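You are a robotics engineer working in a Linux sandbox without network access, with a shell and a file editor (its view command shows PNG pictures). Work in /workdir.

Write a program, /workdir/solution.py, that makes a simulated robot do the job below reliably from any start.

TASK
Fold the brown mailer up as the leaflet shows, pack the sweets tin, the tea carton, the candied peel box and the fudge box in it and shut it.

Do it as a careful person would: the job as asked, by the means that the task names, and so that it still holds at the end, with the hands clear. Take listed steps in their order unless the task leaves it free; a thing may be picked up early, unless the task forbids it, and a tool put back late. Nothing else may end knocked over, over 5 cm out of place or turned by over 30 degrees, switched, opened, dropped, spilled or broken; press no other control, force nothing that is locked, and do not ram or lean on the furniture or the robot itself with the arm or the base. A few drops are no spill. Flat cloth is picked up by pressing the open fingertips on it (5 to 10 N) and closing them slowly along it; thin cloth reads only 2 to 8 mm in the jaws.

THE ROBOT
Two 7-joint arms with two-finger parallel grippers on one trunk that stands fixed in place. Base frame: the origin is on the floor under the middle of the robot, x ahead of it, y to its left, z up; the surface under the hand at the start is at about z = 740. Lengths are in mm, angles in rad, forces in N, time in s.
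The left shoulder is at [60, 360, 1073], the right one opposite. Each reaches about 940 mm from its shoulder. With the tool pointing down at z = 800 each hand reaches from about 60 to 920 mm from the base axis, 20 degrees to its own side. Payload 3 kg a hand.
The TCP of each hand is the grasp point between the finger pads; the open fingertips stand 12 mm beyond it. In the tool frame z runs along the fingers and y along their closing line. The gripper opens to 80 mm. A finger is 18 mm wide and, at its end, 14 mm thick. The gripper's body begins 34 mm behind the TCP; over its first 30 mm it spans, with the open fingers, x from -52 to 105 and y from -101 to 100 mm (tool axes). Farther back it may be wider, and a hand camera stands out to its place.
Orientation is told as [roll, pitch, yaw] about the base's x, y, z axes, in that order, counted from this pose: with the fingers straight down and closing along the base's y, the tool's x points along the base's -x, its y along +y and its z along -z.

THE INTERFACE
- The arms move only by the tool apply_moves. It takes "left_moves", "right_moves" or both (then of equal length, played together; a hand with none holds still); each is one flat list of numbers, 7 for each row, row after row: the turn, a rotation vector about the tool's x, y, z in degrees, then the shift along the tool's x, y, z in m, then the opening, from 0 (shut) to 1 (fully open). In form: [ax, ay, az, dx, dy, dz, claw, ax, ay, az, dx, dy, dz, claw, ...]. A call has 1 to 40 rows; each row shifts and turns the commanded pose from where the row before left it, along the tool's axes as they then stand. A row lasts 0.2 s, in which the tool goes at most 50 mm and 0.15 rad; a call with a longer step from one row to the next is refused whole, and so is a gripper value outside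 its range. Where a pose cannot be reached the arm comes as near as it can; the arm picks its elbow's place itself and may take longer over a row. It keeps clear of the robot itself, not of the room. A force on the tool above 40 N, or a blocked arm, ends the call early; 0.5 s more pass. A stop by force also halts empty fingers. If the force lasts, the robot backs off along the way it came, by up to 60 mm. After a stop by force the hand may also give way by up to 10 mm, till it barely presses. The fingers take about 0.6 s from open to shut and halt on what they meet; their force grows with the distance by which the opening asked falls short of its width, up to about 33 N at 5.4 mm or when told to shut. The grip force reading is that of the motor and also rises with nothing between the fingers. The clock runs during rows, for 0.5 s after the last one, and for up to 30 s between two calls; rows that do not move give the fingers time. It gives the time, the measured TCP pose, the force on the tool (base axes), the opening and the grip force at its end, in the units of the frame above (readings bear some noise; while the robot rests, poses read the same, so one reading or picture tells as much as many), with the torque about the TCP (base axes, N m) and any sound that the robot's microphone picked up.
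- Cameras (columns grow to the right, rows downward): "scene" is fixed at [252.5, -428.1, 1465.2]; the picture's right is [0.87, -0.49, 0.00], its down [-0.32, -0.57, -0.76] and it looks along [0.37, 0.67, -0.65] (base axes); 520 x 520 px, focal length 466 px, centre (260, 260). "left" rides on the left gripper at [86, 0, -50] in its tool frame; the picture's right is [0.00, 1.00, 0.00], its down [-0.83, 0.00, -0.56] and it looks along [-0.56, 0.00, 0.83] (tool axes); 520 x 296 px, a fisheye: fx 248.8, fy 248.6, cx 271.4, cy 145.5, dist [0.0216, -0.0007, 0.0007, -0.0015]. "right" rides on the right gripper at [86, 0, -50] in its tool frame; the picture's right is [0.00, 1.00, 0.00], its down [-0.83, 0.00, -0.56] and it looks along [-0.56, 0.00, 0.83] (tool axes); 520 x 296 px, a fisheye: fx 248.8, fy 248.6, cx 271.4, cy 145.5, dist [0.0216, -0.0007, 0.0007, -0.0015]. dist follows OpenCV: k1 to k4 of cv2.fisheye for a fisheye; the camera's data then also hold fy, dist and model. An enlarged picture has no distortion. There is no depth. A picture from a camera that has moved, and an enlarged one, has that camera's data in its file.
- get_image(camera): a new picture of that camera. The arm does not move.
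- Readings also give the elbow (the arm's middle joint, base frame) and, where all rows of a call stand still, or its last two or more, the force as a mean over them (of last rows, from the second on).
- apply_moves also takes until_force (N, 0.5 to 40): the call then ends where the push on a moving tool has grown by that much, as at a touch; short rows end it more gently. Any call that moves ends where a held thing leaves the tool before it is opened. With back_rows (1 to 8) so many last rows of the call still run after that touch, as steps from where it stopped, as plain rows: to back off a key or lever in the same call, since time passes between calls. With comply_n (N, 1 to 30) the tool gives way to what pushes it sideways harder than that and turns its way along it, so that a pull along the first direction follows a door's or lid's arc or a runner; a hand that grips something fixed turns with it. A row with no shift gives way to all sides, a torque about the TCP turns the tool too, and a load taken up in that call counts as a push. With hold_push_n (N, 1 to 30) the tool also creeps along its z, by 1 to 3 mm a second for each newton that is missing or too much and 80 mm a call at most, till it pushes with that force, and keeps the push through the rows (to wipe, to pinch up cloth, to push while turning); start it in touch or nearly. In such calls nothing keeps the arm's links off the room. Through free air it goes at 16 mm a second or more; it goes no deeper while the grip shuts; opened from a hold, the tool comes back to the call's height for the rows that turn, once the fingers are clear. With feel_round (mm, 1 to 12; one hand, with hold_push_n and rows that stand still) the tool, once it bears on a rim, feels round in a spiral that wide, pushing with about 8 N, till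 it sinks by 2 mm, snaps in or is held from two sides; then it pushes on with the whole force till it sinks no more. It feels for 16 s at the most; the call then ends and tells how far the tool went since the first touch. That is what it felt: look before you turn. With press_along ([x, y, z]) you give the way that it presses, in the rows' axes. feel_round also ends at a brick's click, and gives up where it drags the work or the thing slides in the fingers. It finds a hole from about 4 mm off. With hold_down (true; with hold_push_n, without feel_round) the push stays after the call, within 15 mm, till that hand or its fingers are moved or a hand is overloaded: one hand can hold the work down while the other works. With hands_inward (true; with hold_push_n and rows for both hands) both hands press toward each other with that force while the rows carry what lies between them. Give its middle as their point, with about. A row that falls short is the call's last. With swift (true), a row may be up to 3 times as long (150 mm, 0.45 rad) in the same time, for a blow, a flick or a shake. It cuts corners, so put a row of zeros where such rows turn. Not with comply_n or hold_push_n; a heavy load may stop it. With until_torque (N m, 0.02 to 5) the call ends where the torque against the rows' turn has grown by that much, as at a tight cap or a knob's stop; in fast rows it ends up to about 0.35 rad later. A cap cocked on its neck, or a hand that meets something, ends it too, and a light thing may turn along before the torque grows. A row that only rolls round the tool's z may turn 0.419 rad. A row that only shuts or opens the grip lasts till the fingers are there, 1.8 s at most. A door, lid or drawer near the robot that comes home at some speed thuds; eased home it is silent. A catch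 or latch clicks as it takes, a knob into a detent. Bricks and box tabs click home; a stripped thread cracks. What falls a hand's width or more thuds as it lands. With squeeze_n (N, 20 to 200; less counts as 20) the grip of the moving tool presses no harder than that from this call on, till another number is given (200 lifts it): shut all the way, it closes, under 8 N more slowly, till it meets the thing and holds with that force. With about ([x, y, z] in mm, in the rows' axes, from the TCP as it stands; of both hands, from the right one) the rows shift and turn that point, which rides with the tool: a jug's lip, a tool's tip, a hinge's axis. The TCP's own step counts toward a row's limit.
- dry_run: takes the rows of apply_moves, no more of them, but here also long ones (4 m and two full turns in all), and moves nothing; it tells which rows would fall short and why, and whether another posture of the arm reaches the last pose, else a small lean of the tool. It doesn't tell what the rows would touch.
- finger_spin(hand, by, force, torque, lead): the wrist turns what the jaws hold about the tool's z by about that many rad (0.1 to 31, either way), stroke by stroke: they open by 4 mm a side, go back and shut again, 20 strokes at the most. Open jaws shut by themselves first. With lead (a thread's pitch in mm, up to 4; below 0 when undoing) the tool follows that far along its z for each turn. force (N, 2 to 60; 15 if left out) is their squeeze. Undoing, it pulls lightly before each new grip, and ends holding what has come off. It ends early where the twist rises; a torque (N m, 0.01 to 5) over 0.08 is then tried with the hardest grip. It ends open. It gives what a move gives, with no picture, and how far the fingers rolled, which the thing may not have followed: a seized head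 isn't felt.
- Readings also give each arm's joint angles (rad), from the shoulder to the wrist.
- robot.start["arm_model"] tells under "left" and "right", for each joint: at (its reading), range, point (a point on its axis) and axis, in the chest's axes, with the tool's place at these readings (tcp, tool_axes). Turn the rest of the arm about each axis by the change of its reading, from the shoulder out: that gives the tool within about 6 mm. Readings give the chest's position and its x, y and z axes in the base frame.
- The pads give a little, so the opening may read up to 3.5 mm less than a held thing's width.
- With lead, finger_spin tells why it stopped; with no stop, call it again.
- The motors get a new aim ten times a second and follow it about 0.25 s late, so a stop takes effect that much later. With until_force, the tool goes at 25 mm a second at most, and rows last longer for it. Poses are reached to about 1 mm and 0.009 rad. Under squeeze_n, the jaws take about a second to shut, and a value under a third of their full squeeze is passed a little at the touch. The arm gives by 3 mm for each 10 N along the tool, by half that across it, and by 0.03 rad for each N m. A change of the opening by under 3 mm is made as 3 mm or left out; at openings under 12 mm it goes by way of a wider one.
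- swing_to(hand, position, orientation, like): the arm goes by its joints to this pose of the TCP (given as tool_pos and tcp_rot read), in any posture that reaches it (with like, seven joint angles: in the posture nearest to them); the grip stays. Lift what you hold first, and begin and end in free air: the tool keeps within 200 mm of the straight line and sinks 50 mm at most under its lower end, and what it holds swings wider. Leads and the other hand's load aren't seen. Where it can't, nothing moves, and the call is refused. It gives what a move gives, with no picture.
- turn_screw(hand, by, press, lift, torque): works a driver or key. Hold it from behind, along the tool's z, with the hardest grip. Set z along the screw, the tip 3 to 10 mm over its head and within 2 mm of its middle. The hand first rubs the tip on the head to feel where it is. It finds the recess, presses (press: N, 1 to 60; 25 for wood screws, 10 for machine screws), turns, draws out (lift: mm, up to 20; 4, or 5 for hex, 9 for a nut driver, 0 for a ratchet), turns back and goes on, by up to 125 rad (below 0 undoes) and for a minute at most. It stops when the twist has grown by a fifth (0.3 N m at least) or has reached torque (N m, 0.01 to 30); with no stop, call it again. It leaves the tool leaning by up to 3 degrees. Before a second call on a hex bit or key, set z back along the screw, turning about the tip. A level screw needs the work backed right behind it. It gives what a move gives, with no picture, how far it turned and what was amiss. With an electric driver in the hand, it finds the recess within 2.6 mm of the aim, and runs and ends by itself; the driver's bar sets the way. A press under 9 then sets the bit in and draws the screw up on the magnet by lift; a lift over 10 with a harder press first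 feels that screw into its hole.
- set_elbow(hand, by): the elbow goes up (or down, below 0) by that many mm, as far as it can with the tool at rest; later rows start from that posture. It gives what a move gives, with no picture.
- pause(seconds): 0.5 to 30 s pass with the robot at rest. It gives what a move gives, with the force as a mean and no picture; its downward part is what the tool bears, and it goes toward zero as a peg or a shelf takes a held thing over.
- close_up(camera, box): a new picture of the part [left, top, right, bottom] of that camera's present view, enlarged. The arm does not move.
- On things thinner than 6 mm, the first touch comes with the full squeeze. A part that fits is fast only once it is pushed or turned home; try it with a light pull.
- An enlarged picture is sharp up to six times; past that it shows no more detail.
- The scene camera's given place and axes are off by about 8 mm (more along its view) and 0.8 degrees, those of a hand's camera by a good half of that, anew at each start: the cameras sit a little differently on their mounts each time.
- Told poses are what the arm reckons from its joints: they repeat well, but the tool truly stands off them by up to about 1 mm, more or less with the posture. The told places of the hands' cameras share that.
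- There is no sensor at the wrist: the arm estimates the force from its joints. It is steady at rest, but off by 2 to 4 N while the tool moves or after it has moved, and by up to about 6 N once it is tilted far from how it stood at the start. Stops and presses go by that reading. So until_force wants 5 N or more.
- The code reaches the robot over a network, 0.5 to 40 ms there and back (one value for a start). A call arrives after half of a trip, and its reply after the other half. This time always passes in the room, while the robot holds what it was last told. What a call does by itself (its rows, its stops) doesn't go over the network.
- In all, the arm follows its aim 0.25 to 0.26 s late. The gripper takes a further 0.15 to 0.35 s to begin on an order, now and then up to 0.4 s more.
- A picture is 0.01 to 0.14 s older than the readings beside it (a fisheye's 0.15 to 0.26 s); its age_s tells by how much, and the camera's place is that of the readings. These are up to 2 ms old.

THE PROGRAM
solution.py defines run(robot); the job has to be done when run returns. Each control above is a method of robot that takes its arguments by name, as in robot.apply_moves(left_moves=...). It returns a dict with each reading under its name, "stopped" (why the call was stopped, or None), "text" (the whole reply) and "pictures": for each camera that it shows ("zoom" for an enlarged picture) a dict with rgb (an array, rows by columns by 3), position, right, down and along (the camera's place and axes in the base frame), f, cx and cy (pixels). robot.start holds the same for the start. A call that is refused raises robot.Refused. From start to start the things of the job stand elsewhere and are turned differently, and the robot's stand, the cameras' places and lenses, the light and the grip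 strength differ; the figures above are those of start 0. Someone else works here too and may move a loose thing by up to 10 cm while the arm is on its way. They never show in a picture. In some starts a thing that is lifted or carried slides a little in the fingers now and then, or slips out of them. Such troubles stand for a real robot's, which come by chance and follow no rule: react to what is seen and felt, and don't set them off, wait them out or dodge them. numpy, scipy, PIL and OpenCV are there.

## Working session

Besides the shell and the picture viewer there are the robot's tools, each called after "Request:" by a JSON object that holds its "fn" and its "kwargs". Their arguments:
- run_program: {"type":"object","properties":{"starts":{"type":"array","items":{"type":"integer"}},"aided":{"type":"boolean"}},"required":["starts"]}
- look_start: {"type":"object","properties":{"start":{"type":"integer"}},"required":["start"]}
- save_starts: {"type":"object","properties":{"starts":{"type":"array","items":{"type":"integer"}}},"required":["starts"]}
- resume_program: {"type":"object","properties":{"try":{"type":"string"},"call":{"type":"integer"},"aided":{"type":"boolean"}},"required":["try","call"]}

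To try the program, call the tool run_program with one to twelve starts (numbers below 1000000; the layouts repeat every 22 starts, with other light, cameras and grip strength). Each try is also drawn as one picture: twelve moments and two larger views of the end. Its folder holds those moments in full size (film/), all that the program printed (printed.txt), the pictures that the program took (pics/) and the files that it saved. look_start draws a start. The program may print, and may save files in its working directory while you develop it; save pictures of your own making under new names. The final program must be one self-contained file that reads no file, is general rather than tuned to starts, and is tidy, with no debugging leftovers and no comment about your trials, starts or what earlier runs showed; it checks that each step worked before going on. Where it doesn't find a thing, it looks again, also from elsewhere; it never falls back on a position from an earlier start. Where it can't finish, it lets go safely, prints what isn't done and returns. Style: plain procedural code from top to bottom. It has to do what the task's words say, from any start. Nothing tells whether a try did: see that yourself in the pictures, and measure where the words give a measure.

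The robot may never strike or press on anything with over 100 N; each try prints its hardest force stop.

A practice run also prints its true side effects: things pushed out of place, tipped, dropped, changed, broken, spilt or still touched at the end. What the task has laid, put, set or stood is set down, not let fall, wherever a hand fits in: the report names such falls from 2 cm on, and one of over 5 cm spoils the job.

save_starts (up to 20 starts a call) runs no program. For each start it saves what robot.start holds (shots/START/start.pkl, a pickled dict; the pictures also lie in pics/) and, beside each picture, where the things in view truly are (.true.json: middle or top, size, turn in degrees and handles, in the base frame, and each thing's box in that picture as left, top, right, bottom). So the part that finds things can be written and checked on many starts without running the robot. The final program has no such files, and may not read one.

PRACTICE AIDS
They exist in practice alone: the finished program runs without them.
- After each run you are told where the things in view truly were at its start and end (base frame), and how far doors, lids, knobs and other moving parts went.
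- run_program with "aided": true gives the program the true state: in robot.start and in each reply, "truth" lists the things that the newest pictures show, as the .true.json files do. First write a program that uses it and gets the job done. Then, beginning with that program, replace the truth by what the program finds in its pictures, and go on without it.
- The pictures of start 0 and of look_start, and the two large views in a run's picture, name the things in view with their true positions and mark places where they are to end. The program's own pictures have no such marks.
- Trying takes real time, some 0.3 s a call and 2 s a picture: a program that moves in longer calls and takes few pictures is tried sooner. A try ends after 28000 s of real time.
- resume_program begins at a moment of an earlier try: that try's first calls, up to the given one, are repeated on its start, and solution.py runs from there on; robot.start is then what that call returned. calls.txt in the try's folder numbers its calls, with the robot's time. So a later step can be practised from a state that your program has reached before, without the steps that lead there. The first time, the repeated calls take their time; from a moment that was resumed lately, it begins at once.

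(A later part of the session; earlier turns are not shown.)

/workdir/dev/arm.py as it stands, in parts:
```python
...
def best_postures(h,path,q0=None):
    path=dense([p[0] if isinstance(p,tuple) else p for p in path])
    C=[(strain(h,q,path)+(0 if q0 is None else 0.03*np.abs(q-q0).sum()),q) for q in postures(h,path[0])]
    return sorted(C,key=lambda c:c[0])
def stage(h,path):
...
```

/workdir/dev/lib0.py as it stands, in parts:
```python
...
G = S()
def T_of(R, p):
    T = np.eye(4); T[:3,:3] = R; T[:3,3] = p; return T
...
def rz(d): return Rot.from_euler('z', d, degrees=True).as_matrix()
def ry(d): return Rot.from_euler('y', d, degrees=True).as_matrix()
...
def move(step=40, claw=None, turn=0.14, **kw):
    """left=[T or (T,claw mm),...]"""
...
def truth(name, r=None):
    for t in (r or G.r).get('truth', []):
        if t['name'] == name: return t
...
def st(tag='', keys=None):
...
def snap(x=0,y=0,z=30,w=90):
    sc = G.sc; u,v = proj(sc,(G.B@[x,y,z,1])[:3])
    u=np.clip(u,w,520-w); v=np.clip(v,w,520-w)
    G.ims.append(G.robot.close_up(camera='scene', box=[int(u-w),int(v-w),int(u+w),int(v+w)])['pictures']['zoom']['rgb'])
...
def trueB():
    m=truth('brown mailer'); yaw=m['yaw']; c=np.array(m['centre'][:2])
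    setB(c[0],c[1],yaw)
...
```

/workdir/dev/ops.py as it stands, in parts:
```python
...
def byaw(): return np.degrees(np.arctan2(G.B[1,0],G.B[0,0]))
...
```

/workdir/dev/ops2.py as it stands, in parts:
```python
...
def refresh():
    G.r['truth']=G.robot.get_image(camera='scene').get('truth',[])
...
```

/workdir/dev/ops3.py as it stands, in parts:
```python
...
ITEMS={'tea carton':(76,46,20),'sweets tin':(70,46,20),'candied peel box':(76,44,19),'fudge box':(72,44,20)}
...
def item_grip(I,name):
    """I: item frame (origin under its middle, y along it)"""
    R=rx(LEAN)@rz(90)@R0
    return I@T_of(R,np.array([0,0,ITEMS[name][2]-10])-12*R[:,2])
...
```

```bash
cd /workdir; cat dev/ops3.py; echo ------; cat dev/f5.py; echo -----; cat dev/f4.py; echo ----; cat dev/arm.py; cat dev/mk.sh
```

```text
def hgrip(h,th=90,dz=0): return wall_grip(h,SG[h]*40,th,25,42,dz)
def take_front(h,th=76):
    p=[back(h,70,hgrip(h,th)),hgrip(h,th),hgrip(h)]; stage(h,p)
    move(**{h:p[:2]},claw=50,step=30)
    move(**{h:[p[1]]*2},claw=0); st('grip')
def side_paths(h):
    s=SG[h]
    A=lambda u,z,w=0,**k: side_pose(h,u,z,w,**k)
    def arc(th,w=0,r=126,low=10,ty=15):
        c,sn=cs(th); u=93+r*c+1.5*sn; z=1.5+r*sn
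        c2,s2=cs(ty); d=14+w/2
        return (mp(s*(u+d*c2-low*s2),-8,z-d*s2-low*c2,0,0,s*ty),w)
    def Pn(u,ty,cl=0,z=37):
        c,sn=cs(ty)
        return (mp(s*(u-9*sn),-8,z-9*c,0,0,s*ty),cl)
    return A,arc,Pn
def side_wall(h,pics=True):
    H=OTHER[h]; s=SG[h]; A,arc,Pn=side_paths(h)
    hold=hgrip(H,90,-2)
    def c(tag):
        if pics: refresh()
        st(tag)
    rolled=about(hold,[-s*93,0,0],ry(-s*14))
    stage(h,[A(232,120),A(234,18,ty=15)]+[arc(t) for t in (16,32,50)]+[arc(70,44,ty=8),A(109,88,44),A(64,60,44),Pn(89,8),Pn(89,-14)])
    move(**{h:[A(232,120),A(232,120),A(234,18,ty=15)],H:[hold,rolled,rolled]},step=30); c('rolled')
    move(**{h:[A(224,20,ty=15),arc(16)],H:[rolled,hold]},step=5); c('engaged')
    move(**{h:[arc(t) for t in (24,32,40)]},step=12); st('40')
    move(**{h:[arc(50,10),arc(60,25),arc(70,44,ty=8),arc(80,44,low=25,ty=0)]},step=12); c('80')
    move(**{h:[A(109,88,44)]},step=12); c('raised')
    move(**{h:[A(98,84,44),A(89,78,44)]},step=5); c('over1')
    move(**{h:[A(80,70,44),A(72,66,44)]},step=5); c('over2')
    move(**{h:[A(64,60,44),A(62,42,44)]},step=6); c('down')
    move(**{h:[A(67.5,27,44)]},step=6); c('down2')
    move(**{h:[Pn(84,-10,30)]*2}); st('a')
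    move(**{h:[Pn(88,-10,0)]*4}); c('b')
    for ty in (8,0,-5,-10,-14):
        move(**{h:[Pn(89.5,ty)]*2}); c(f'{ty}')
    move(**{h:[Pn(89.5,-14,30)]*3}); st('open')
    move(**{h:[Pn(89.5,-5,30),A(89.5-15,90,30)]},step=20); c('away')
def right_back(h,top=95):
    x=SG[h]*30
    def P(y,z,tx=0):
        c,s=cs(tx); return mp(x,y+9*c,z-9*s,0,-tx)
    C=lambda r,th: P(*hinge_pt(1,r,th),8)
    p=[C(275,62),C(217,62),C(217,80),C(217,top),C(217,70),C(275,70)]; stage(h,p)
    move(**{h:p[:4]},claw=0,step=25); refresh(); st('pushed')
    move(**{h:p[4:]},step=25); refresh(); st('rel')
def wing_pose(h,th,r=133,x=114,lean=40):
    y,z=hinge_pt(1,r,th); return mp(SG[h]*x,y-1.5,z,SG[h]*90,0,SG[h]*lean)
def prop_lid(H):
    move(**{H:[G.cmd[H]]*2},claw=40)
    move(**{H:[(back(H,60),60),(back(H,90,wing_pose(H,90)),80),(back(H,70,wing_pose(H,76)),80),(wing_pose(H,76),80),(wing_pose(H,91),12),(wing_pose(H,91),12)]},step=30); refresh(); st('propped')
def side_finish(h):
    H=OTHER[h]; s=SG[h]; A,arc,Pn=side_paths(h)
    def c(tag): refresh(); st(tag)
    move(**{h:[A(64,60,44)]},step=6); c('down0')
    prop_lid(H); snap(0,0,50,130)
    move(**{h:[A(62,42,44)]},step=6); c('down')
    move(**{h:[A(67.5,27,44)]},step=6); c('down2')
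    move(**{h:[Pn(84,-10,30)]*2}); st('a')
    move(**{h:[Pn(88,-10,0)]*4}); c('b')
    for ty in (8,0,-5,-10,-14):
        move(**{h:[Pn(89.5,ty)]*2}); c(f'{ty}')
    move(**{h:[Pn(89.5,-14,30)]*3}); st('open')
    move(**{h:[Pn(89.5,-5,30),A(89.5-15,90,30)]},step=20); c('away')
    move(**{H:[(G.cmd[H],50),(back(H,70),50)],h:mp(s*150,-8,200)},step=25); c('free'); snap(0,0,50,100)
def front_ear_path(h,top=140):
    s=SG[h]
    def P(al):
        w=np.interp(al,(0,70),(0.1,80))
        return (ear_touch(s,-1,al,np.interp(al,(-45,20,90,top),(86,90,88,84)),np.interp(al,(20,60),(45,42)),30,90,10,10,w),w)
    return [(back(h,70,P(-48)[0]),0),P(-48)],[P(a) for a in np.linspace(-30,top,11)],[P(a) for a in np.linspace(top-15,70,4)]+[back(h,70,P(70)[0])]
def crease(h='right',top=58):
    H=OTHER[h]
    hold=lambda dz,dy=0: press_pose(H,SG[H]*55,137,dz,dy,18)
    move(**{H:[hold(100),hold(5)]},claw=80,step=40)
    move(**{H:[hold(-5,-2)]},step=3); st('press')
    f=lambda th: about(fgrip(h,np.interp(th,(0,40,60),(90,76,74))),[0,59,1.5],rx(-th))
    move(**{h:[f(t) for t in np.linspace(10,top,6)]},step=15); st('raised')
    G.r=G.robot.pause(seconds=3)
    move(**{h:[f(t) for t in np.linspace(top-10,0,6)]},step=15); st('lowered')
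    let_go(h)
    move(**{h:[flap_hold(h,110),flap_hold(h,5)]},step=35)
    move(**{h:flap_hold(h,-5)},step=3); st('hold2')
    move(**{H:[hold(3),press_pose(H,-60,120,50,0,18),press_pose(H,-60,120,130,0,5)]},step=15); refresh(); st('free')
def tgrip(h,th=90,dz=0,pitch=0,lean=25,r=212):
    y,z=hinge_pt(1,r,th); c,s=cs(th)
    return mp(SG[h]*42,y-1.5*s,z+dz,SG[h]*90,th-90+pitch,SG[h]*lean)
def take_tuck(h,th=72):
    p=[back(h,60,tgrip(h,th,0,90-th-8)),tgrip(h,th,0,90-th-8),tgrip(h,th),tgrip(h)]; stage(h,p)
    move(**{h:p[:2]},claw=70,step=30)
    move(**{h:[(tgrip(h,90,0,0),6),(tgrip(h,90,0,0),0),(tgrip(h,90,0,0),0),(tgrip(h,90,0,0),0)]},step=20); refresh(); st('tuck')
def side_wall(h,pics=True):
    H=OTHER[h]; s=SG[h]; A,arc,Pn=side_paths(h)
    hold=tgrip(H)
    def c(tag):
        if pics: refresh()
        st(tag)
    rolled=about(hold,[-s*93,0,0],ry(-s*14))
    stage(h,[A(232,120),A(234,18,ty=15)]+[arc(t) for t in (16,32,50)]+[arc(70,44,ty=8),A(109,88,44),A(64,60,44),Pn(89,8),Pn(89,-14)])
    move(**{h:[A(232,120),A(232,120),A(234,18,ty=15)],H:[hold,rolled,rolled]},step=30); c('rolled'); snap(0,0,100,130)
    move(**{h:[A(224,20,ty=15),arc(16)],H:[rolled,hold]},step=5); c('engaged')
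    move(**{h:[arc(t) for t in (24,32,40)]},step=12); st('40')
    move(**{h:[arc(50,10),arc(60,25),arc(70,44,ty=8),arc(80,44,low=25,ty=0)]},step=12); c('80')
    move(**{h:[A(109,88,44)]},step=12); c('raised')
    move(**{h:[A(98,84,44),A(89,78,44)]},step=5); c('over1')
    move(**{h:[A(80,70,44),A(72,66,44)]},step=5); c('over2'); snap(0,0,100,130)
    move(**{h:[A(64,60,44),A(62,42,44)]},step=6); c('down')
    move(**{h:[A(67.5,27,44)]},step=6); c('down2')
    move(**{h:[Pn(84,-10,30)]*2}); st('a')
    move(**{h:[Pn(88,-10,0)]*4}); c('b')
    for ty in (8,0,-5,-10,-14):
        move(**{h:[Pn(89.5,ty)]*2}); c(f'{ty}')
    move(**{h:[Pn(89.5,-14,30)]*3}); st('open')
    move(**{h:[Pn(89.5,-5,30),A(89.5-15,90,30)]},step=20); c('away'); snap(0,0,100,130)
def hand_over(h):
    """h takes the tuck from the other hand"""
    H=OTHER[h]; p=[back(h,70,tgrip(h)),tgrip(h)]
    stage(h,p+[about(tgrip(h),[SG[h]*93,0,0],ry(SG[h]*18))])
    move(**{h:p},claw=40,step=30)
    move(**{h:[p[1]]*2},claw=0)
    move(**{H:[G.cmd[H]]*2},claw=40)
    move(**{H:[back(H,70),shift(back(H,70),SG[H]*80,-40,0)]},step=35); refresh(); st('handed')
def side_wall(h,pics=True):
    H=OTHER[h]; s=SG[h]; A,arc,Pn=side_paths(h)
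    hold=tgrip(H)
    def c(tag):
        if pics: refresh()
        st(tag)
    def face(u,z,w=0,low=22,ty=15):
        c2,s2=cs(ty); d=14+w/2
        return (mp(s*(u+d*c2-low*s2),-8,z-d*s2-low*c2,0,0,s*ty),w)
    roll=lambda a: about(hold,[-s*93,0,0],ry(-s*a))
    stage(h,[face(228,170),face(222,90),arc(42),arc(70,44,ty=8),A(109,88,44),A(64,60,44),Pn(89,8),Pn(89,-8)])
    move(**{h:[face(228,170),face(222,90)],H:[roll(18),roll(18)]},step=25); c('rolled'); snap(0,0,100,130)
    move(**{h:[face(207,90)]},step=8); c('touch')
    move(**{h:[face(199,88),face(186,86)],H:[roll(9),hold]},step=10); c('engaged')
    move(**{h:[arc(50,10,low=16),arc(60,25),arc(70,44,ty=8),arc(80,44,low=25,ty=0)]},step=12); c('80')
    move(**{h:[A(109,88,44)]},step=12); c('raised')
    move(**{h:[A(98,84,44),A(89,78,44),A(80,70,44),A(72,66,44)]},step=6); c('over2'); snap(0,0,100,130)
    move(**{h:[A(64,60,44),A(62,42,44),A(67.5,27,44)]},step=8); c('down2')
    move(**{h:[Pn(84,-10,30)]*2+[Pn(88,-10,0)]*4}); c('b')
    for ty in (8,0,-5,-10):
        move(**{h:[Pn(89.5,ty)]*2}); c(f'{ty}')
    move(**{h:[Pn(89.5,-10,30)]*3}); st('open')
    move(**{h:[Pn(89.5,-5,30),A(89.5-15,90,30)]},step=20); c('away'); snap(0,0,100,130)
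ITEMS={'tea carton':(76,46,20),'sweets tin':(70,46,20),'candied peel box':(76,44,19),'fudge box':(72,44,20)}
LEAN=16
def item_grip(I,name):
    """I: item frame (origin under its middle, y along it)"""
    R=rx(LEAN)@rz(90)@R0
    return I@T_of(R,np.array([0,0,ITEMS[name][2]-10])-12*R[:,2])
def pack(name,k,h='left'):
    t=truth(name); c=t['centre']; s=1 if k%2==0 else -1; w=ITEMS[name][1]
    floor=3+20*(k//2)
    slot=lambda z,ty=-7*s,x=34*s,y=3: item_grip(G.B@T_of(ry(ty),[x,y,z]),name)
    low=floor+(6.5 if k<2 else 3.5)
    best=None
    for a in (90,-90):
        I=T_of(rz(t['yaw']+a),[c[0],c[1],740]); g=lambda dz: item_grip(T_of(np.eye(3),[0,0,dz])@I,name)
        p=np.linalg.inv(G.B)@I[:,3]
        via=[slot(45,0,-270,min(p[1],100))] if p[1]>20 else []
        path=[g(80),g(0),g(45)]+via+[slot(50,0,-230,0),slot(85,0,-150,0),slot(85),slot(low)]
        C=best_postures(h,path)
        print(name,a,C and round(C[0][0],1))
        if C and (best is None or C[0][0]<best[0]): best=(C[0][0],path)
    path=best[1]; stage(h,path)
    move(**{h:path[:2]},claw=w+22,step=25)
    move(**{h:[path[1]]*2},claw=0); st('grip')
    move(**{h:path[2:-1]},step=35); st('over')
    move(**{h:[slot(low+15)]},step=25)
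    move(**{h:[slot(low)]},step=6); st('low')
    move(**{h:[slot(low)]*2},claw=w+5); st('open')
    move(**{h:[slot(90),slot(100,0,-200,-10)]},step=30); refresh()
    t=truth(name); print(name,t and ((np.linalg.inv(G.B)@(t['centre']+[1]))[:3],t['yaw']-byaw(),t['tilt'])); st('out')
------
def main(robot):
    setB(512,138,-94); h='right'; H='left'; x=38
    hold=lambda dz,dy=0: mp(SG[H]*25,20+dy,3+9*cs(24)[1]+dz,180,-24)
    def P(th,feed=0,low=12):
        tx=np.interp(th,(0,60,130),(12,15,32)); c,s=cs(tx)
        return edge_pose(x,*hinge_pt(-1,61.5-feed-low,th),tx)
    G.cmd={'left':hold(-6,-2),'right':P(145)}; G.claw={'left':1,'right':0}
    for th in (145,150,155,160,165,170):
        move(right=P(th),step=3); refresh(); st(str(th))
    snap(0,-30,50,90)
    G.r=G.robot.pause(seconds=4); refresh(); st('held')
    move(right=[P(t) for t in np.linspace(150,75,5)],step=15); refresh(); st('rel')
    G.r=G.robot.pause(seconds=10); refresh(); st('later')
-----
def main(robot):
    setB(505,137,-91); G.cmd['left']=tgrip('left'); G.claw['left']=0
    move(right=mp(220,-60,220,30),step=40)
    move(left=[G.cmd['left']]*2,claw=40)
    move(left=[back('left',70),shift(back('left',70),-150,-100,0)],step=35); refresh(); trueB(); st('free')
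    for k,n in enumerate(('candied peel box','sweets tin','fudge box','tea carton')):
        if not truth(n): G.r['truth']=G.tr
        if k==0: G.tr=G.r['truth']
        pack(n,k); snap(0,0,30,80)
----
def rodrigues(a,t):
    K=np.array([[0,-a[2],a[1]],[a[2],0,-a[0]],[-a[1],a[0],0]]); return np.eye(3)+np.sin(t)*K+(1-np.cos(t))*K@K
def fk(h,q):
    m=G.model[h]; R=np.eye(3); t=G.chest.copy(); P=np.zeros((7,3)); A=np.zeros((7,3))
    for i in range(7):
        p,a=m['point'][i],m['axis'][i]; P[i]=R@p+t; A[i]=R@a
        r=rodrigues(a,q[i]-m['at'][i]); t=t+R@(p-r@p); R=R@r
    x=R@m['tcp']+t
    return T_of(R@m['tool_axes'].T,x), np.vstack([np.cross(A,x-P).T/1000,A.T]), P
def load_model(M):
    G.model={h:{k:np.array(v,float) for k,v in M[h].items()} for h in ('left','right')}
    for m in G.model.values():
        m['axis']/=np.linalg.norm(m['axis'],axis=1)[:,None]; u,_,v=np.linalg.svd(m['tool_axes']); m['tool_axes']=u@v
    G.chest=np.array([0,0,1073.])
def pose_err(T,U):
    D=U[:3,:3]@T[:3,:3].T
    return np.r_[(U[:3,3]-T[:3,3])/1000,0.5*np.array([D[2,1]-D[1,2],D[0,2]-D[2,0],D[1,0]-D[0,1]])]
def follow(h,q,U,n=2):
    for _ in range(n):
        T,J,P=fk(h,q); e=pose_err(T,U); q=q+J.T@np.linalg.solve(J@J.T+1e-5*np.eye(6),e)
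    return q,P,np.linalg.norm(e)
def dense(path,step=30,turn=0.12):
    out=[path[0]]
    for B in path[1:]:
        A=out[-1]; k=nsteps(A,B,step,turn); out+=[interp(A,B,(j+1)/k) for j in range(k)]
    return out
def strain(h,q,path,show=False):
    lo,hi=G.model[h]['range'].T; worst=0; out=-SG[h]
    for U in path:
        q1,P,e=follow(h,q,U,3); m=np.minimum(q1-lo,hi-q1); ey=out*P[3,1]
        c=[(np.maximum(0,0.3-m)**2).sum()*40,max(0,np.abs(q1-q).max()-0.2)*10,max(0,e-0.004)*200,
           (max(0,ey-(370 if h=='left' else 450))/50)**2+(max(0,170-ey)/70)**2+(max(0,1130-P[3,2])/80)**2]
        if show and sum(c)>worst: G.why=(np.round(c,1),q1,P[3].round())
        worst=max(worst,sum(c)); q=q1
    return worst
def postures(h,U):
    """the arm's postures for one pose, from elbow out to elbow in"""
    d=U[:2,3]-G.model[h]['point'][0,:2]; az=np.arctan2(d[1],d[0])
    ya=np.arctan2(-U[1,0],-U[0,0]); q7=(-SG[h]*(ya-az)+0.785+np.pi)%(2*np.pi)-np.pi-0.785
    lo,hi=G.model[h]['range'].T; out=[]
    q=np.array([SG[h]*az,0.5,0,2.1,0,0.8,q7])
    for V in dense([fk(h,q)[0],U],50,0.15)[1:]+[U]*2: q=follow(h,q,V,1)[0]
    for sg in (1,-1):
        k=q; n0=None
        for i in range(28):
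            n=np.linalg.svd(fk(h,k)[1])[2][-1]
            n0=n*(sg*np.sign(n[0]) if n0 is None else np.sign(n@n0))
            k,P,e=follow(h,k+0.25*n0*(i>0 or sg<0),U)
            if P[3,2]<1100: break
            w=(k-(lo+hi)/2+np.pi)%(2*np.pi)-np.pi+(lo+hi)/2
            if e<3e-3 and (w>lo+0.03).all() and (w<hi-0.03).all() and 60<-SG[h]*P[3,1]<520: out.append(w)
    return out
def best_postures(h,path,q0=None):
    path=dense([p[0] if isinstance(p,tuple) else p for p in path])
    C=[(strain(h,q,path)+(0 if q0 is None else 0.03*np.abs(q-q0).sum()),q) for q in postures(h,path[0])]
    return sorted(C,key=lambda c:c[0])
def stage(h,path):
    t0=time.process_time(); C=best_postures(h,path,np.array(G.r[h+'_joint angles'])); t1=time.process_time()
    U=path[0][0] if isinstance(path[0],tuple) else path[0]; c0=G.r['clock']
    for c,q in C[:4]:
        try: G.r=G.robot.swing_to(hand=h,position=[float(v) for v in U[:3,3]],orientation=[float(v) for v in Rot.from_matrix(U[:3,:3]@R0).as_euler('xyz')],like=[float(v) for v in q])
        except G.robot.Refused as e: print('refused',e); continue
        open('log.txt','a').write(repr({k:v for k,v in G.r.items() if k not in('pictures','truth','text')})+'\n')
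        G.cmd[h]=U
        print(f"  swing {h} cost {c:.1f} cpu {t1-t0:.1f} t {G.r['clock']-c0:.1f} dq {np.abs(np.array(G.r[h+'_joint angles'])-q).max():.2f} err {meas(h)[:3,3]-U[:3,3]}",G.r['stopped'] or '')
        return
    raise Abort()
#!/bin/bash
cd /workdir/dev; cat "$@" > ../solution.py; python3 -m py_compile ../solution.py
```

```bash
cd /workdir; cat runs/063_start4/calls.txt | tail -25; cat runs/063_start4/printed.txt | tail -20; ls runs/063_start4 runs/063_start4/film; cat dev/geo.py
```

```text
195 247.6 s apply_moves
196 247.6 s get_image
197 248.6 s apply_moves
198 248.6 s get_image
199 250.1 s apply_moves
200 251.6 s apply_moves
201 251.6 s get_image
202 251.6 s close_up
203 251.6 s get_image
204 253.3 s apply_moves
205 254.6 s apply_moves
206 256.7 s apply_moves
207 256.7 s get_image
208 262.8 s swing_to
209 264.7 s apply_moves
210 266.5 s apply_moves
211 272.3 s apply_moves
212 273.4 s apply_moves
213 274.5 s apply_moves
214 275.8 s apply_moves
215 278.5 s apply_moves
216 278.5 s get_image
217 278.5 s close_up
218 284.2 s swing_to
219 286.2 s apply_moves
[free] t=256.7 |r [219.9 -58.6 220. ] F[ 0  0 -1] o30.4/0 rwt=80 rfe=90 row=90 riw=99 tf=1 rbe=90 bw=89 fw=89 M[0. 0. 1.] -91/0
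candied peel box 90 0
candied peel box -90 0.1
  swing left cost 0.2 cpu 0.2 t 6.1 dq 0.00 err [ 0.5  0.2 -0.4] 
[grip] t=266.5 |l [-306.    -3.7    8.7] F[0 1 0] o43.5/25 |r [219.9 -58.7 220.1] F[0 0 0] o30.4/0 low=90 lfe=90 liw=100 lwt=80 rwt=80 rfe=90 row=90 fw=89 M[0. 0. 1.] -91/0
[over] t=272.3 |l [32.8  2.7 94.1] F[ 0  2 -1] o43.5/25 |r [220.  -58.6 220. ] F[-1  0  1] o30.4/0 rwt=80 riw=99 row=90 rfe=90 fw=89 rbe=90 bw=89 tf=1 M[0. 0. 1.] -91/0
[low] t=274.5 |l [32.9  2.9 18.9] F[1 2 1] o43.5/25 |r [219.9 -58.7 220.1] F[-2  1  2] o30.4/0 riw=99 row=90 rfe=90 rbe=90 fw=89 rwt=80 bw=89 liw=100 low=90 M[0. 0. 1.] -91/0
[open] t=275.8 |l [32.9  2.8 19. ] F[1 2 0] o49.6/0 |r [219.9 -58.6 220.1] F[-2  1  2] o30.4/0 riw=99 row=90 rfe=90 fw=89 rbe=90 rwt=80 bw=89 liw=100 low=90 M[0. 0. 1.] -91/0
candied peel box (array([34.9,  3.6, 12. ]), np.float64(270.0), 0)
[out] t=278.5 |l [-200.2  -10.4  108.6] F[ 1  3 -2] o49.6/0 |r [220.  -58.5 220. ] F[-1  0  0] o30.4/0 lwt=80 low=90 lfe=90 liw=100 rwt=80 fw=89 tf=1 M[0. 0. 1.] -91/0
sweets tin 90 0.2
sweets tin -90 0.3
  swing left cost 0.4 cpu 0.3 t 5.7 dq 0.07 err [-0.1 -0.2 -0.2] 
STOPPED stopped in row 5 (left hand): the force on the tool passed its limit at 40 N (the readings are from after the stop); the commanded pose is now the measured one ['stops so far: 1, the hardest at 40 N', 'stopped in row 5 (left hand): the force on the tool passed its limit at 40 N (the readings are from after the stop); the commanded pose is now the measured one']
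[fail] t=286.2 |l [-193.5  220.1   21.3] F[1 0 1] o68.5/0 |r [220.  -58.6 220.1] F[-1 -1  0] o30.4/0 rwt=80 rfe=90 row=90 low=90 riw=99 liw=100 fw=89 M[0. 0. 1.] -91/0
aborted
runs/063_start4:
calls.txt
film
film.png
log.txt
pics
printed.txt
sheet.png
solution.py

runs/063_start4/film:
00_217s.png
01_230s.png
02_230s.png
03_243s.png
04_252s.png
05_252s.png
06_257s.png
07_257s.png
08_272s.png
09_278s.png
10_278s.png
11_286s.png
import numpy as np
from scipy.spatial.transform import Rotation as Rot
R0=np.diag([-1.,1,-1])
def rot(ax,d): return Rot.from_euler(ax,d,degrees=True).as_matrix()
def cs(a): return np.cos(np.radians(a)), np.sin(np.radians(a))
def hinge(p,ax,d):
    R=Rot.from_rotvec(np.array(ax,float)*np.radians(d)).as_matrix(); p=np.array([p[0],p[1],1.5]); T=np.eye(4); T[:3,:3]=R; T[:3,3]=p-R@p; return T
POLY={'base':[(-93,-59),(93,-59),(93,59),(-93,59)],
 'fw':[(-90,-59),(90,-59),(90,-120.5),(-90,-120.5)],'bw':[(-90,59),(90,59),(90,122),(-90,122)],
 'fe':[(90,-61.5),(140,-61.5),(143.5,-65),(143.5,-103),(118,-116.5),(90,-118.5)],
 'be':[(90,61.5),(140,61.5),(143.5,65),(143.5,104),(118,117.5),(90,120)],
 'ow':[(93,-60.5),(156,-60.5),(156,60.5),(93,60.5)],'wt':[(156,-58),(163,-58),(163,58),(156,58)],'iw':[(163,-56),(222,-53),(222,53),(163,56)],
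 'l':[(-82,122),(82,122),(82,237),(-82,237)],'lw':[(82,124),(93,142),(102,152),(114,162),(135.5,174),(135.5,212),(82,231)],
 'tf':[(-77.5,237),(77.5,237),(77.5,272),(71,288),(55,294),(-55,294),(-71,288),(-77.5,272)]}
import cv2
def samples(poly,d=5):
    P=np.array(poly,float); out=[]
    for a,b in zip(P,np.roll(P,-1,0)):
        n=int(np.linalg.norm(b-a)/2.5)+1; out+=[a+(b-a)*t/n for t in range(n)]
    for x in np.arange(P[:,0].min(),P[:,0].max(),d):
        for y in np.arange(P[:,1].min(),P[:,1].max(),d):
            if cv2.pointPolygonTest(P.astype('f4'),(float(x),float(y)),False)>0: out.append(np.array([x,y]))
    out=np.array(out); return np.c_[out,np.full(len(out),1.5),np.ones(len(out))]
SM={k:samples(v) for k,v in POLY.items()}
def panels(a):
    g=lambda k:a.get(k,0); T={'base':np.eye(4)}
    T['fw']=hinge((0,-59),(-1,0,0),g('fw')); T['bw']=hinge((0,59),(1,0,0),g('bw'))
    T['l']=T['bw']@hinge((0,122),(1,0,0),g('l')); T['tf']=T['l']@hinge((0,237),(1,0,0),g('tf'))
    out={k:(SM[k]@T[k].T)[:,:3] for k in T}
    for s,n in ((1,'r'),(-1,'l')):
        M=np.diag([s,1,1,1.]); h=lambda x,k:hinge((x,0),(0,-1,0),g(n+k))
        U={'fe':T['fw']@h(90,'fe'),'be':T['bw']@h(90,'be'),'lw':T['l']@h(82,'lw'),'ow':h(93,'ow')}
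        U['wt']=U['ow']@h(156,'wt'); U['iw']=U['wt']@h(163,'iw')
        for k in U: out[n+k]=(SM[k]@(M@U[k]).T)[:,:3]
    return out
def boxes(w):
    """name, centre, half size, rotation; frame: x camera, y closing, z up the hand from the tips"""
    B=[]
    for s,n in ((1,'+'),(-1,'-')):
        B+=[('tip'+n,(0,s*(w/2+7),9),(9,7,9)),('fin'+n,(0,s*(w/2+10),22),(9.5,9,5)),('fin'+n,(0,s*(w/2+14),36),(10.5,11,10))]
    B+=[('body',(0,0,58),(23,100,12)),('body',(0,0,83),(27,101,13)),('body',(0,0,109),(31,102,13)),('cam',(89.5,0,76.5),(17.5,18,17.5)),('stalk',(60,0,112),(30,7,18)),('block',(-41.5,0,76),(11.5,17,19)),('wrist',(0,0,205),(42,42,83))]
    return B
def sdist(Q,c,h):
    d=np.abs(Q-c)-h; return np.linalg.norm(np.maximum(d,0),axis=1)+np.minimum(d.max(1),0)
def local(R,p,P):
    Q=(P-p)@R; Q[:,2]*=-1; return Q
def dists(R,p,w,pts):
    res={}
    for k,P in pts.items():
        Q=local(R,p,P)
        for n,c,h in boxes(w):
            res[n,k]=min(res.get((n,k),1e9),sdist(Q,np.array(c),np.array(h)).min()-1.5)
        U=Q.copy(); U[:,:2]=Q[:,:2]@np.array([[-1,1],[1,1]]).T/2**.5
        res['pilot',k]=sdist(U,np.array([50,0,146]),np.array([38,28,19])).min()-1.5
    return res
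def corners(R,p,w,skip=()):
    out=[]
    for n,c,h in boxes(w):
        if n[:3] in skip: continue
        out+=[p+R@((np.array(c)+np.array(h)*[i,j,k])*[1,1,-1]) for i in(1,-1) for j in(1,-1) for k in(1,-1)]
    return np.array(out)
def ori(yaw,tx=0,ty=0,lean=0):
    return rot('x',tx)@rot('y',ty)@rot('z',yaw)@rot('x',lean)@rot('z',90)@R0
```

View /workdir/runs/003_start1/leaf.png

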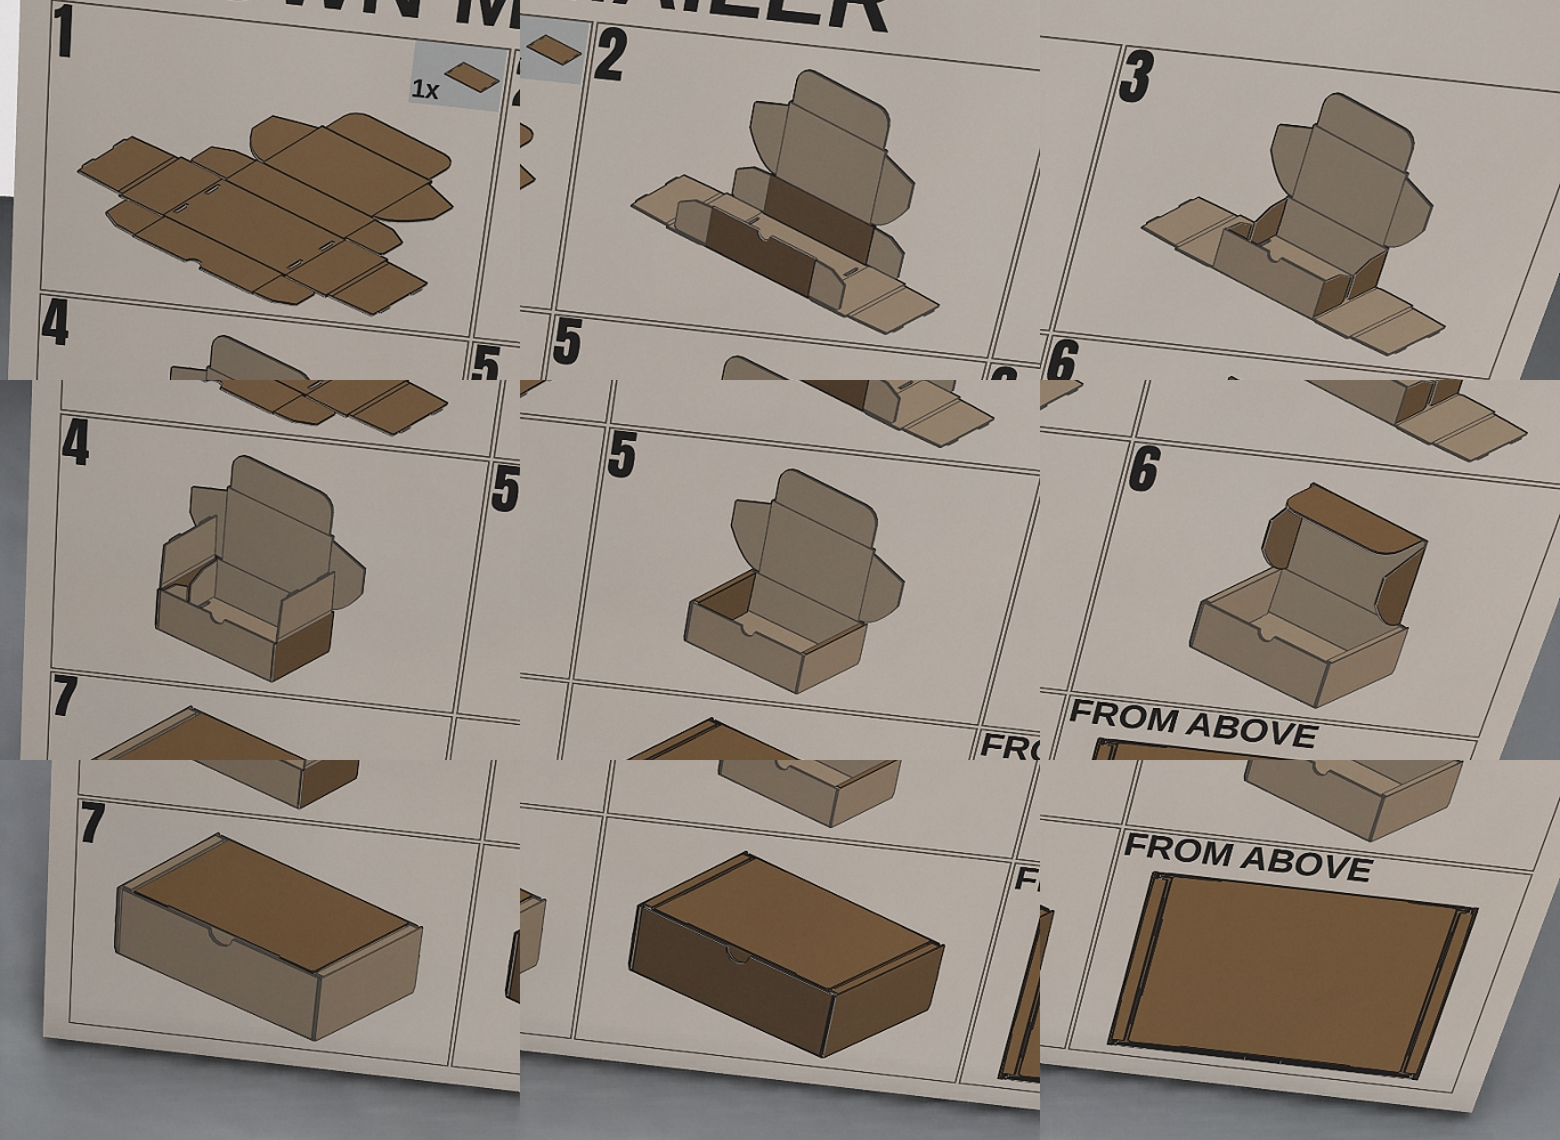

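```bash
cd /workdir; cat > dev/f6.py <<'EOF'
def pack(name,k,h='left'):
    t=truth(name) or [u for u in G.tr if u['name']==name][0]; s=1 if k%2==0 else -1; w=ITEMS[name][1]
    floor=3+20*(k//2)
    slot=lambda z,ty=-7*s,x=34*s,y=3: item_grip(G.B@T_of(ry(ty),[x,y,z]),name)
    low=floor+(6.5 if k<2 else 3.5)
    def plan(t,a):
        c=t['centre']
        I=T_of(rz(t['yaw']+a),[c[0],c[1],740]); g=lambda dz: item_grip(T_of(np.eye(3),[0,0,dz])@I,name)
        p=np.linalg.inv(G.B)@I[:,3]
        via=[slot(45,0,-270,min(p[1],100))] if p[1]>20 else []
        return [g(80),g(0),g(45)]+via+[slot(50,0,-230,0),slot(85,0,-150,0),slot(85),slot(low)]
    best=None
    for a in (90,-90):
        path=plan(t,a)
        C=best_postures(h,path)
        if C and (best is None or C[0][0]<best[0]): best=(C[0][0],path,a)
    path=best[1]; stage(h,path)
    refresh(); t2=truth(name)
    if not t2: G.r['truth']=G.robot.get_image(camera=h)['truth']; t2=truth(name)
    print(t['centre'],t['yaw'],t2['centre'],t2['yaw'])
    t2['yaw']=t['yaw']+(t2['yaw']-t['yaw']+90)%180-90
    path=plan(t2,best[2])
    move(**{h:path[:2]},claw=w+22,step=25)
    move(**{h:[path[1]]*2},claw=0); st('grip')
    move(**{h:path[2:-1]},step=35); st('over')
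    move(**{h:[slot(low+15)]},step=25)
    move(**{h:[slot(low)]},step=6); st('low')
    move(**{h:[slot(low)]*2},claw=w+5); st('open')
    move(**{h:[slot(90),slot(100,0,-200,-10)]},step=30); refresh()
    t=truth(name); print(name,t and ((np.linalg.inv(G.B)@(t['centre']+[1]))[:3],t['yaw']-byaw(),t['tilt'])); st('out')
def main(robot):
    refresh(); trueB(); st('start'); G.tr=G.r['truth']
    for k,n in enumerate(('candied peel box','sweets tin','fudge box','tea carton')):
        if k==0: continue
        pack(n,k); snap(0,0,30,80)
EOF
sh dev/mk.sh lib0.py ops.py ops2.py ops3.py arm.py f6.py
```

```text
(no output)
```

Request:
{"fn": "resume_program", "kwargs": {"try": "063_start4", "call": 217, "aided": true}}

```text
start 4: the program ran to its end; ended at 324 s after 27 calls; force stops 1, the hardest at 40 N; side effects: none; picture: runs/064_start4/film.png
truly, at the start (base frame, mm): brown mailer middle [512.0, 138.0, 741.0], turned -94.0 degrees; sweets tin middle [727.0, 327.0, 750.0], turned 27.0 degrees; brown mailer inside top [516.0, 138.0, 743.0], turned -94.0 degrees; tea carton middle [656.0, 502.0, 750.0], turned -172.0 degrees; candied peel box middle [506.0, 443.0, 749.0], turned -76.0 degrees; fudge box middle [786.0, 435.0, 750.0], turned 158.0 degrees; brown mailer right outer wall middle [504.0, 13.0, 741.0], turned to -0.0 degrees (shut 90.0, open 0.0); brown mailer right wall top middle [502.0, -21.0, 741.0], turned to 0.0 degrees (shut 90.0, open 0.0); brown mailer right inner wall middle [500.0, -56.0, 741.0], turned to 0.0 degrees (shut 90.0, open 0.0); brown mailer right back ear middle [594.0, 16.0, 741.0], turned to 0.0 degrees (shut 90.0, open 0.0); brown mailer right front ear middle [416.0, 28.0, 741.0], turned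 to -0.0 degrees (shut 90.0, open 0.0); brown mailer back wall middle [603.0, 132.0, 741.0], turned to -0.0 degrees (shut 90.0, open 0.0); holder side middle [521.0, -185.0, 766.0], turned -90.0 degrees; holder side middle [567.0, -185.0, 766.0], turned -90.0 degrees; holder side middle [475.0, -185.0, 766.0], turned -90.0 degrees; brown mailer right lid wing middle [685.0, 22.0, 741.0], turned to 0.0 degrees (shut 90.0, open 0.0)
truly, at the end (base frame, mm): brown mailer middle [505.0, 137.0, 741.0], turned -91.0 degrees; sweets tin middle [713.0, 291.0, 750.0], turned 29.0 degrees; brown mailer inside top [509.0, 137.0, 743.0], turned -91.0 degrees; tea carton middle [656.0, 502.0, 750.0], turned -172.0 degrees; candied peel box middle [507.0, 103.0, 752.0], turned 179.0 degrees; fudge box middle [505.0, 102.0, 772.0], turned 179.0 degrees; brown mailer right lid wing middle [562.0, 31.0, 863.0], turned to 0.0 degrees (shut 90.0, open 0.0); brown mailer right wall top middle [503.0, 47.0, 805.0], turned to 80.1 degrees (shut 90.0, open 0.0); holder side middle [475.0, -185.0, 766.0], turned -90.0 degrees; brown mailer right outer wall middle [503.0, 44.0, 773.0], turned to 89.6 degrees (shut 90.0, open 0.0); holder side middle [521.0, -185.0, 766.0], turned -90.0 degrees; brown mailer right inner wall middle [503.0, 51.0, 775.0], turned to 99.1 degrees (shut 90.0, open 0.0); brown mailer tuck flap middle [565.0, 136.0, 947.0], turned to 0.6 degrees (shut 90.0, open 0.0); holder side middle [567.0, -185.0, 766.0], turned -90.0 degrees; brown mailer lid middle [565.0, 136.0, 862.0], turned to 0.4 degrees (shut 90.0, open 0.0); brown mailer left lid wing middle [567.0, 241.0, 863.0], turned to 0.4 degrees (shut 90.0, open 0.0)
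truly, parts that move: brown mailer right outer wall turns from 90 (shut) to 0 (open) degrees: -0 at the start, -0 to 89.6 on the way, 89.6 at the end; brown mailer right wall top turns from 90 (shut) to 0 (open) degrees: 0 at the start, 0 to 80.1 on the way, 80.1 at the end; brown mailer right inner wall turns from 90 (shut) to 0 (open) degrees: 0 at the start, 0 to 99.1 on the way, 99.1 at the end; brown mailer right back ear turns from 90 (shut) to 0 (open) degrees: 0 at the start, 0 to 0 on the way, 0 at the end; brown mailer right front ear turns from 90 (shut) to 0 (open) degrees: -0 at the start, -0 to 89.5 on the way, 89.5 at the end; brown mailer back wall turns from 90 (shut) to 0 (open) degrees: -0 at the start, -0 to 89.3 on the way, 89.3 at the end; brown mailer right lid wing turns from 90 (shut) to 0 (open) degrees: 0 at the start, 0 to 0 on the way, 0 at the end; brown mailer tuck flap turns from 90 (shut) to 0 (open) degrees: 0.8 at the start, 0.6 to 0.8 on the way, 0.6 at the end
ow=90 liw=100 fw=89 M[0. 0. 1.] -91/0
[over] t=294.6 |l [-32.    3.6  94. ] F[0 1 0] o0.0/19 |r [219.7 -58.7 220.1] F[-1  0 -1] o30.4/0 lwt=80 liw=100 low=90 bw=89 fw=89 lfe=90 tf=1 rwt=80 M[0. 0. 1.] -91/0
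[low] t=296.8 |l [-32.7   3.2  19.6] F[0 0 5] o0.0/20 |r [219.9 -58.9 220.2] F[-1  0  0] o30.4/0 liw=100 low=90 fw=89 bw=89 lfe=90 lwt=80 riw=99 row=90 rfe=90 M[0. 0. 1.] -91/0
[open] t=298.7 |l [-33.    3.2  19.6] F[-1  2  1] o51.2/0 |r [219.8 -58.8 220.1] F[-1  0  0] o30.4/0 liw=100 low=90 fw=89 bw=89 lfe=90 lwt=80 riw=99 row=90 rfe=90 M[-0.  1.  1.] -91/0
sweets tin (array([-157.6,  206.3,   10. ]), np.float64(120.0), 0)
[out] t=301.1 |l [-200.2  -10.7  110. ] F[0 2 0] o51.2/0 |r [219.6 -58.9 220.1] F[ 0 -1  1] o30.4/0 lwt=80 low=90 lfe=90 liw=100 rwt=80 fw=89 tf=1 M[-0.  1.  1.] -91/0
  swing left cost 0.3 cpu 0.2 t 3.1 dq 0.06 err [ 0.4  0.1 -0.3] 
[786.0, 435.0, 750.0] 158.0 [786.0, 435.0, 750.0] 158.0
[grip] t=307.9 |l [-302.7  277.     9.9] F[ 1  1 -1] o43.5/25 |r [219.9 -58.9 220.1] F[-1 -1  0] o30.4/0 rwt=80 rfe=90 row=90 riw=99 tf=1 fw=89 M[-0.  1.  1.] -91/0
[over] t=313.4 |l [33.2  3.  94.9] F[0 1 0] o43.5/25 |r [220.  -58.9 220. ] F[-1 -1  0] o30.4/0 rwt=80 riw=99 row=90 rfe=90 fw=89 bw=89 tf=1 lwt=80 M[-0.  1.  1.] -91/0
[low] t=315.7 |l [33.4  3.1 36.1] F[ 0  1 -1] o43.5/25 |r [220.  -58.9 220.1] F[-2  1 -1] o30.4/0 riw=99 rwt=80 row=90 rfe=90 fw=89 bw=89 liw=100 lwt=80 M[-0.  1.  1.] -91/0
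[open] t=317.3 |l [33.3  3.1 36.1] F[ 0  2 -1] o48.6/0 |r [220.  -58.9 220.1] F[-2  1 -1] o30.4/0 riw=99 rwt=80 row=90 rfe=90 fw=89 bw=89 liw=100 lwt=80 M[-0.  1.  1.] -91/0
fudge box (array([35. ,  1.6, 32. ]), np.float64(270.0), 0)
[out] t=320.0 |l [-200.    -9.8  109.8] F[1 3 0] o48.6/0 |r [220.1 -58.7 220.1] F[-1  0  1] o30.4/0 lwt=80 low=90 lfe=90 liw=100 rwt=80 fw=89 tf=1 M[-0.  1.  1.] -91/0
  swing left cost 0.4 cpu 0.2 t 2.4 dq 0.05 err [ 0.7 -0.4 -0.1] 
[656.0, 502.0, 750.0] -172.0 [656.0, 502.0, 750.0] -172.0
STOPPED stopped in row 4 (left hand): the force on the tool passed its limit at 40 N (the readings are from after the stop); the commanded pose is now the measured one ['stops so far: 1, the hardest at 40 N', 'stopped in row 4 (left hand): the force on the tool passed its limit at 40 N (the readings are from after the stop); the commanded pose is now the measured one']
[fail] t=324.1 |l [-367.6  145.3   63.2] F[2 1 1] o67.5/0 |r [219.8 -58.9 220.1] F[ 0 -1  1] o30.4/0 rwt=80 rfe=90 row=90 riw=99 tf=1 fw=89 M[-0.  1.  1.] -91/0
aborted
```

```bash
cd /workdir; cat runs/064_start4/printed.txt | head -12; cat runs/064_start4/calls.txt | tail -28
```

```text
[start] t=278.5 |l [-200.3  -10.3  108.5] F[ 1  3 -1] o49.6/0 |r [219.8 -58.7 220. ] F[-1 -1  0] o30.4/0 lwt=80 low=90 lfe=90 liw=100 rwt=80 fw=89 tf=1 M[0. 0. 1.] -91/0
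  swing left cost 0.4 cpu 0.3 t 5.7 dq 0.07 err [ 0.7 -0.1 -0.2] 
[727.0, 327.0, 750.0] 27.0 [727.0, 327.0, 750.0] 27.0
[grip] t=287.6 |l [-193.1  224.    20.2] F[ 4  3 19] o0.0/20 |r [220.  -59.2 220.3] F[-1 -2  0] o30.4/0 rwt=80 rfe=90 row=90 riw=99 low=90 liw=100 fw=89 M[0. 0. 1.] -91/0
[over] t=294.6 |l [-32.    3.6  94. ] F[0 1 0] o0.0/19 |r [219.7 -58.7 220.1] F[-1  0 -1] o30.4/0 lwt=80 liw=100 low=90 bw=89 fw=89 lfe=90 tf=1 rwt=80 M[0. 0. 1.] -91/0
[low] t=296.8 |l [-32.7   3.2  19.6] F[0 0 5] o0.0/20 |r [219.9 -58.9 220.2] F[-1  0  0] o30.4/0 liw=100 low=90 fw=89 bw=89 lfe=90 lwt=80 riw=99 row=90 rfe=90 M[0. 0. 1.] -91/0
[open] t=298.7 |l [-33.    3.2  19.6] F[-1  2  1] o51.2/0 |r [219.8 -58.8 220.1] F[-1  0  0] o30.4/0 liw=100 low=90 fw=89 bw=89 lfe=90 lwt=80 riw=99 row=90 rfe=90 M[-0.  1.  1.] -91/0
sweets tin (array([-157.6,  206.3,   10. ]), np.float64(120.0), 0)
[out] t=301.1 |l [-200.2  -10.7  110. ] F[0 2 0] o51.2/0 |r [219.6 -58.9 220.1] F[ 0 -1  1] o30.4/0 lwt=80 low=90 lfe=90 liw=100 rwt=80 fw=89 tf=1 M[-0.  1.  1.] -91/0
  swing left cost 0.3 cpu 0.2 t 3.1 dq 0.06 err [ 0.4  0.1 -0.3] 
[786.0, 435.0, 750.0] 158.0 [786.0, 435.0, 750.0] 158.0
[grip] t=307.9 |l [-302.7  277.     9.9] F[ 1  1 -1] o43.5/25 |r [219.9 -58.9 220.1] F[-1 -1  0] o30.4/0 rwt=80 rfe=90 row=90 riw=99 tf=1 fw=89 M[-0.  1.  1.] -91/0
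217 278.5 s close_up
218 278.5 s get_image
219 278.5 s get_image
220 284.2 s swing_to
221 284.2 s get_image
222 286.1 s apply_moves
223 287.6 s apply_moves
224 294.6 s apply_moves
225 295.7 s apply_moves
226 296.8 s apply_moves
227 298.7 s apply_moves
228 301.1 s apply_moves
229 301.1 s get_image
230 301.1 s close_up
231 304.2 s swing_to
232 304.2 s get_image
233 306.1 s apply_moves
234 307.9 s apply_moves
235 313.4 s apply_moves
236 314.6 s apply_moves
237 315.7 s apply_moves
238 317.3 s apply_moves
239 320.0 s apply_moves
240 320.0 s get_image
241 320.0 s close_up
242 322.4 s swing_to
243 322.4 s get_image
244 324.1 s apply_moves
```

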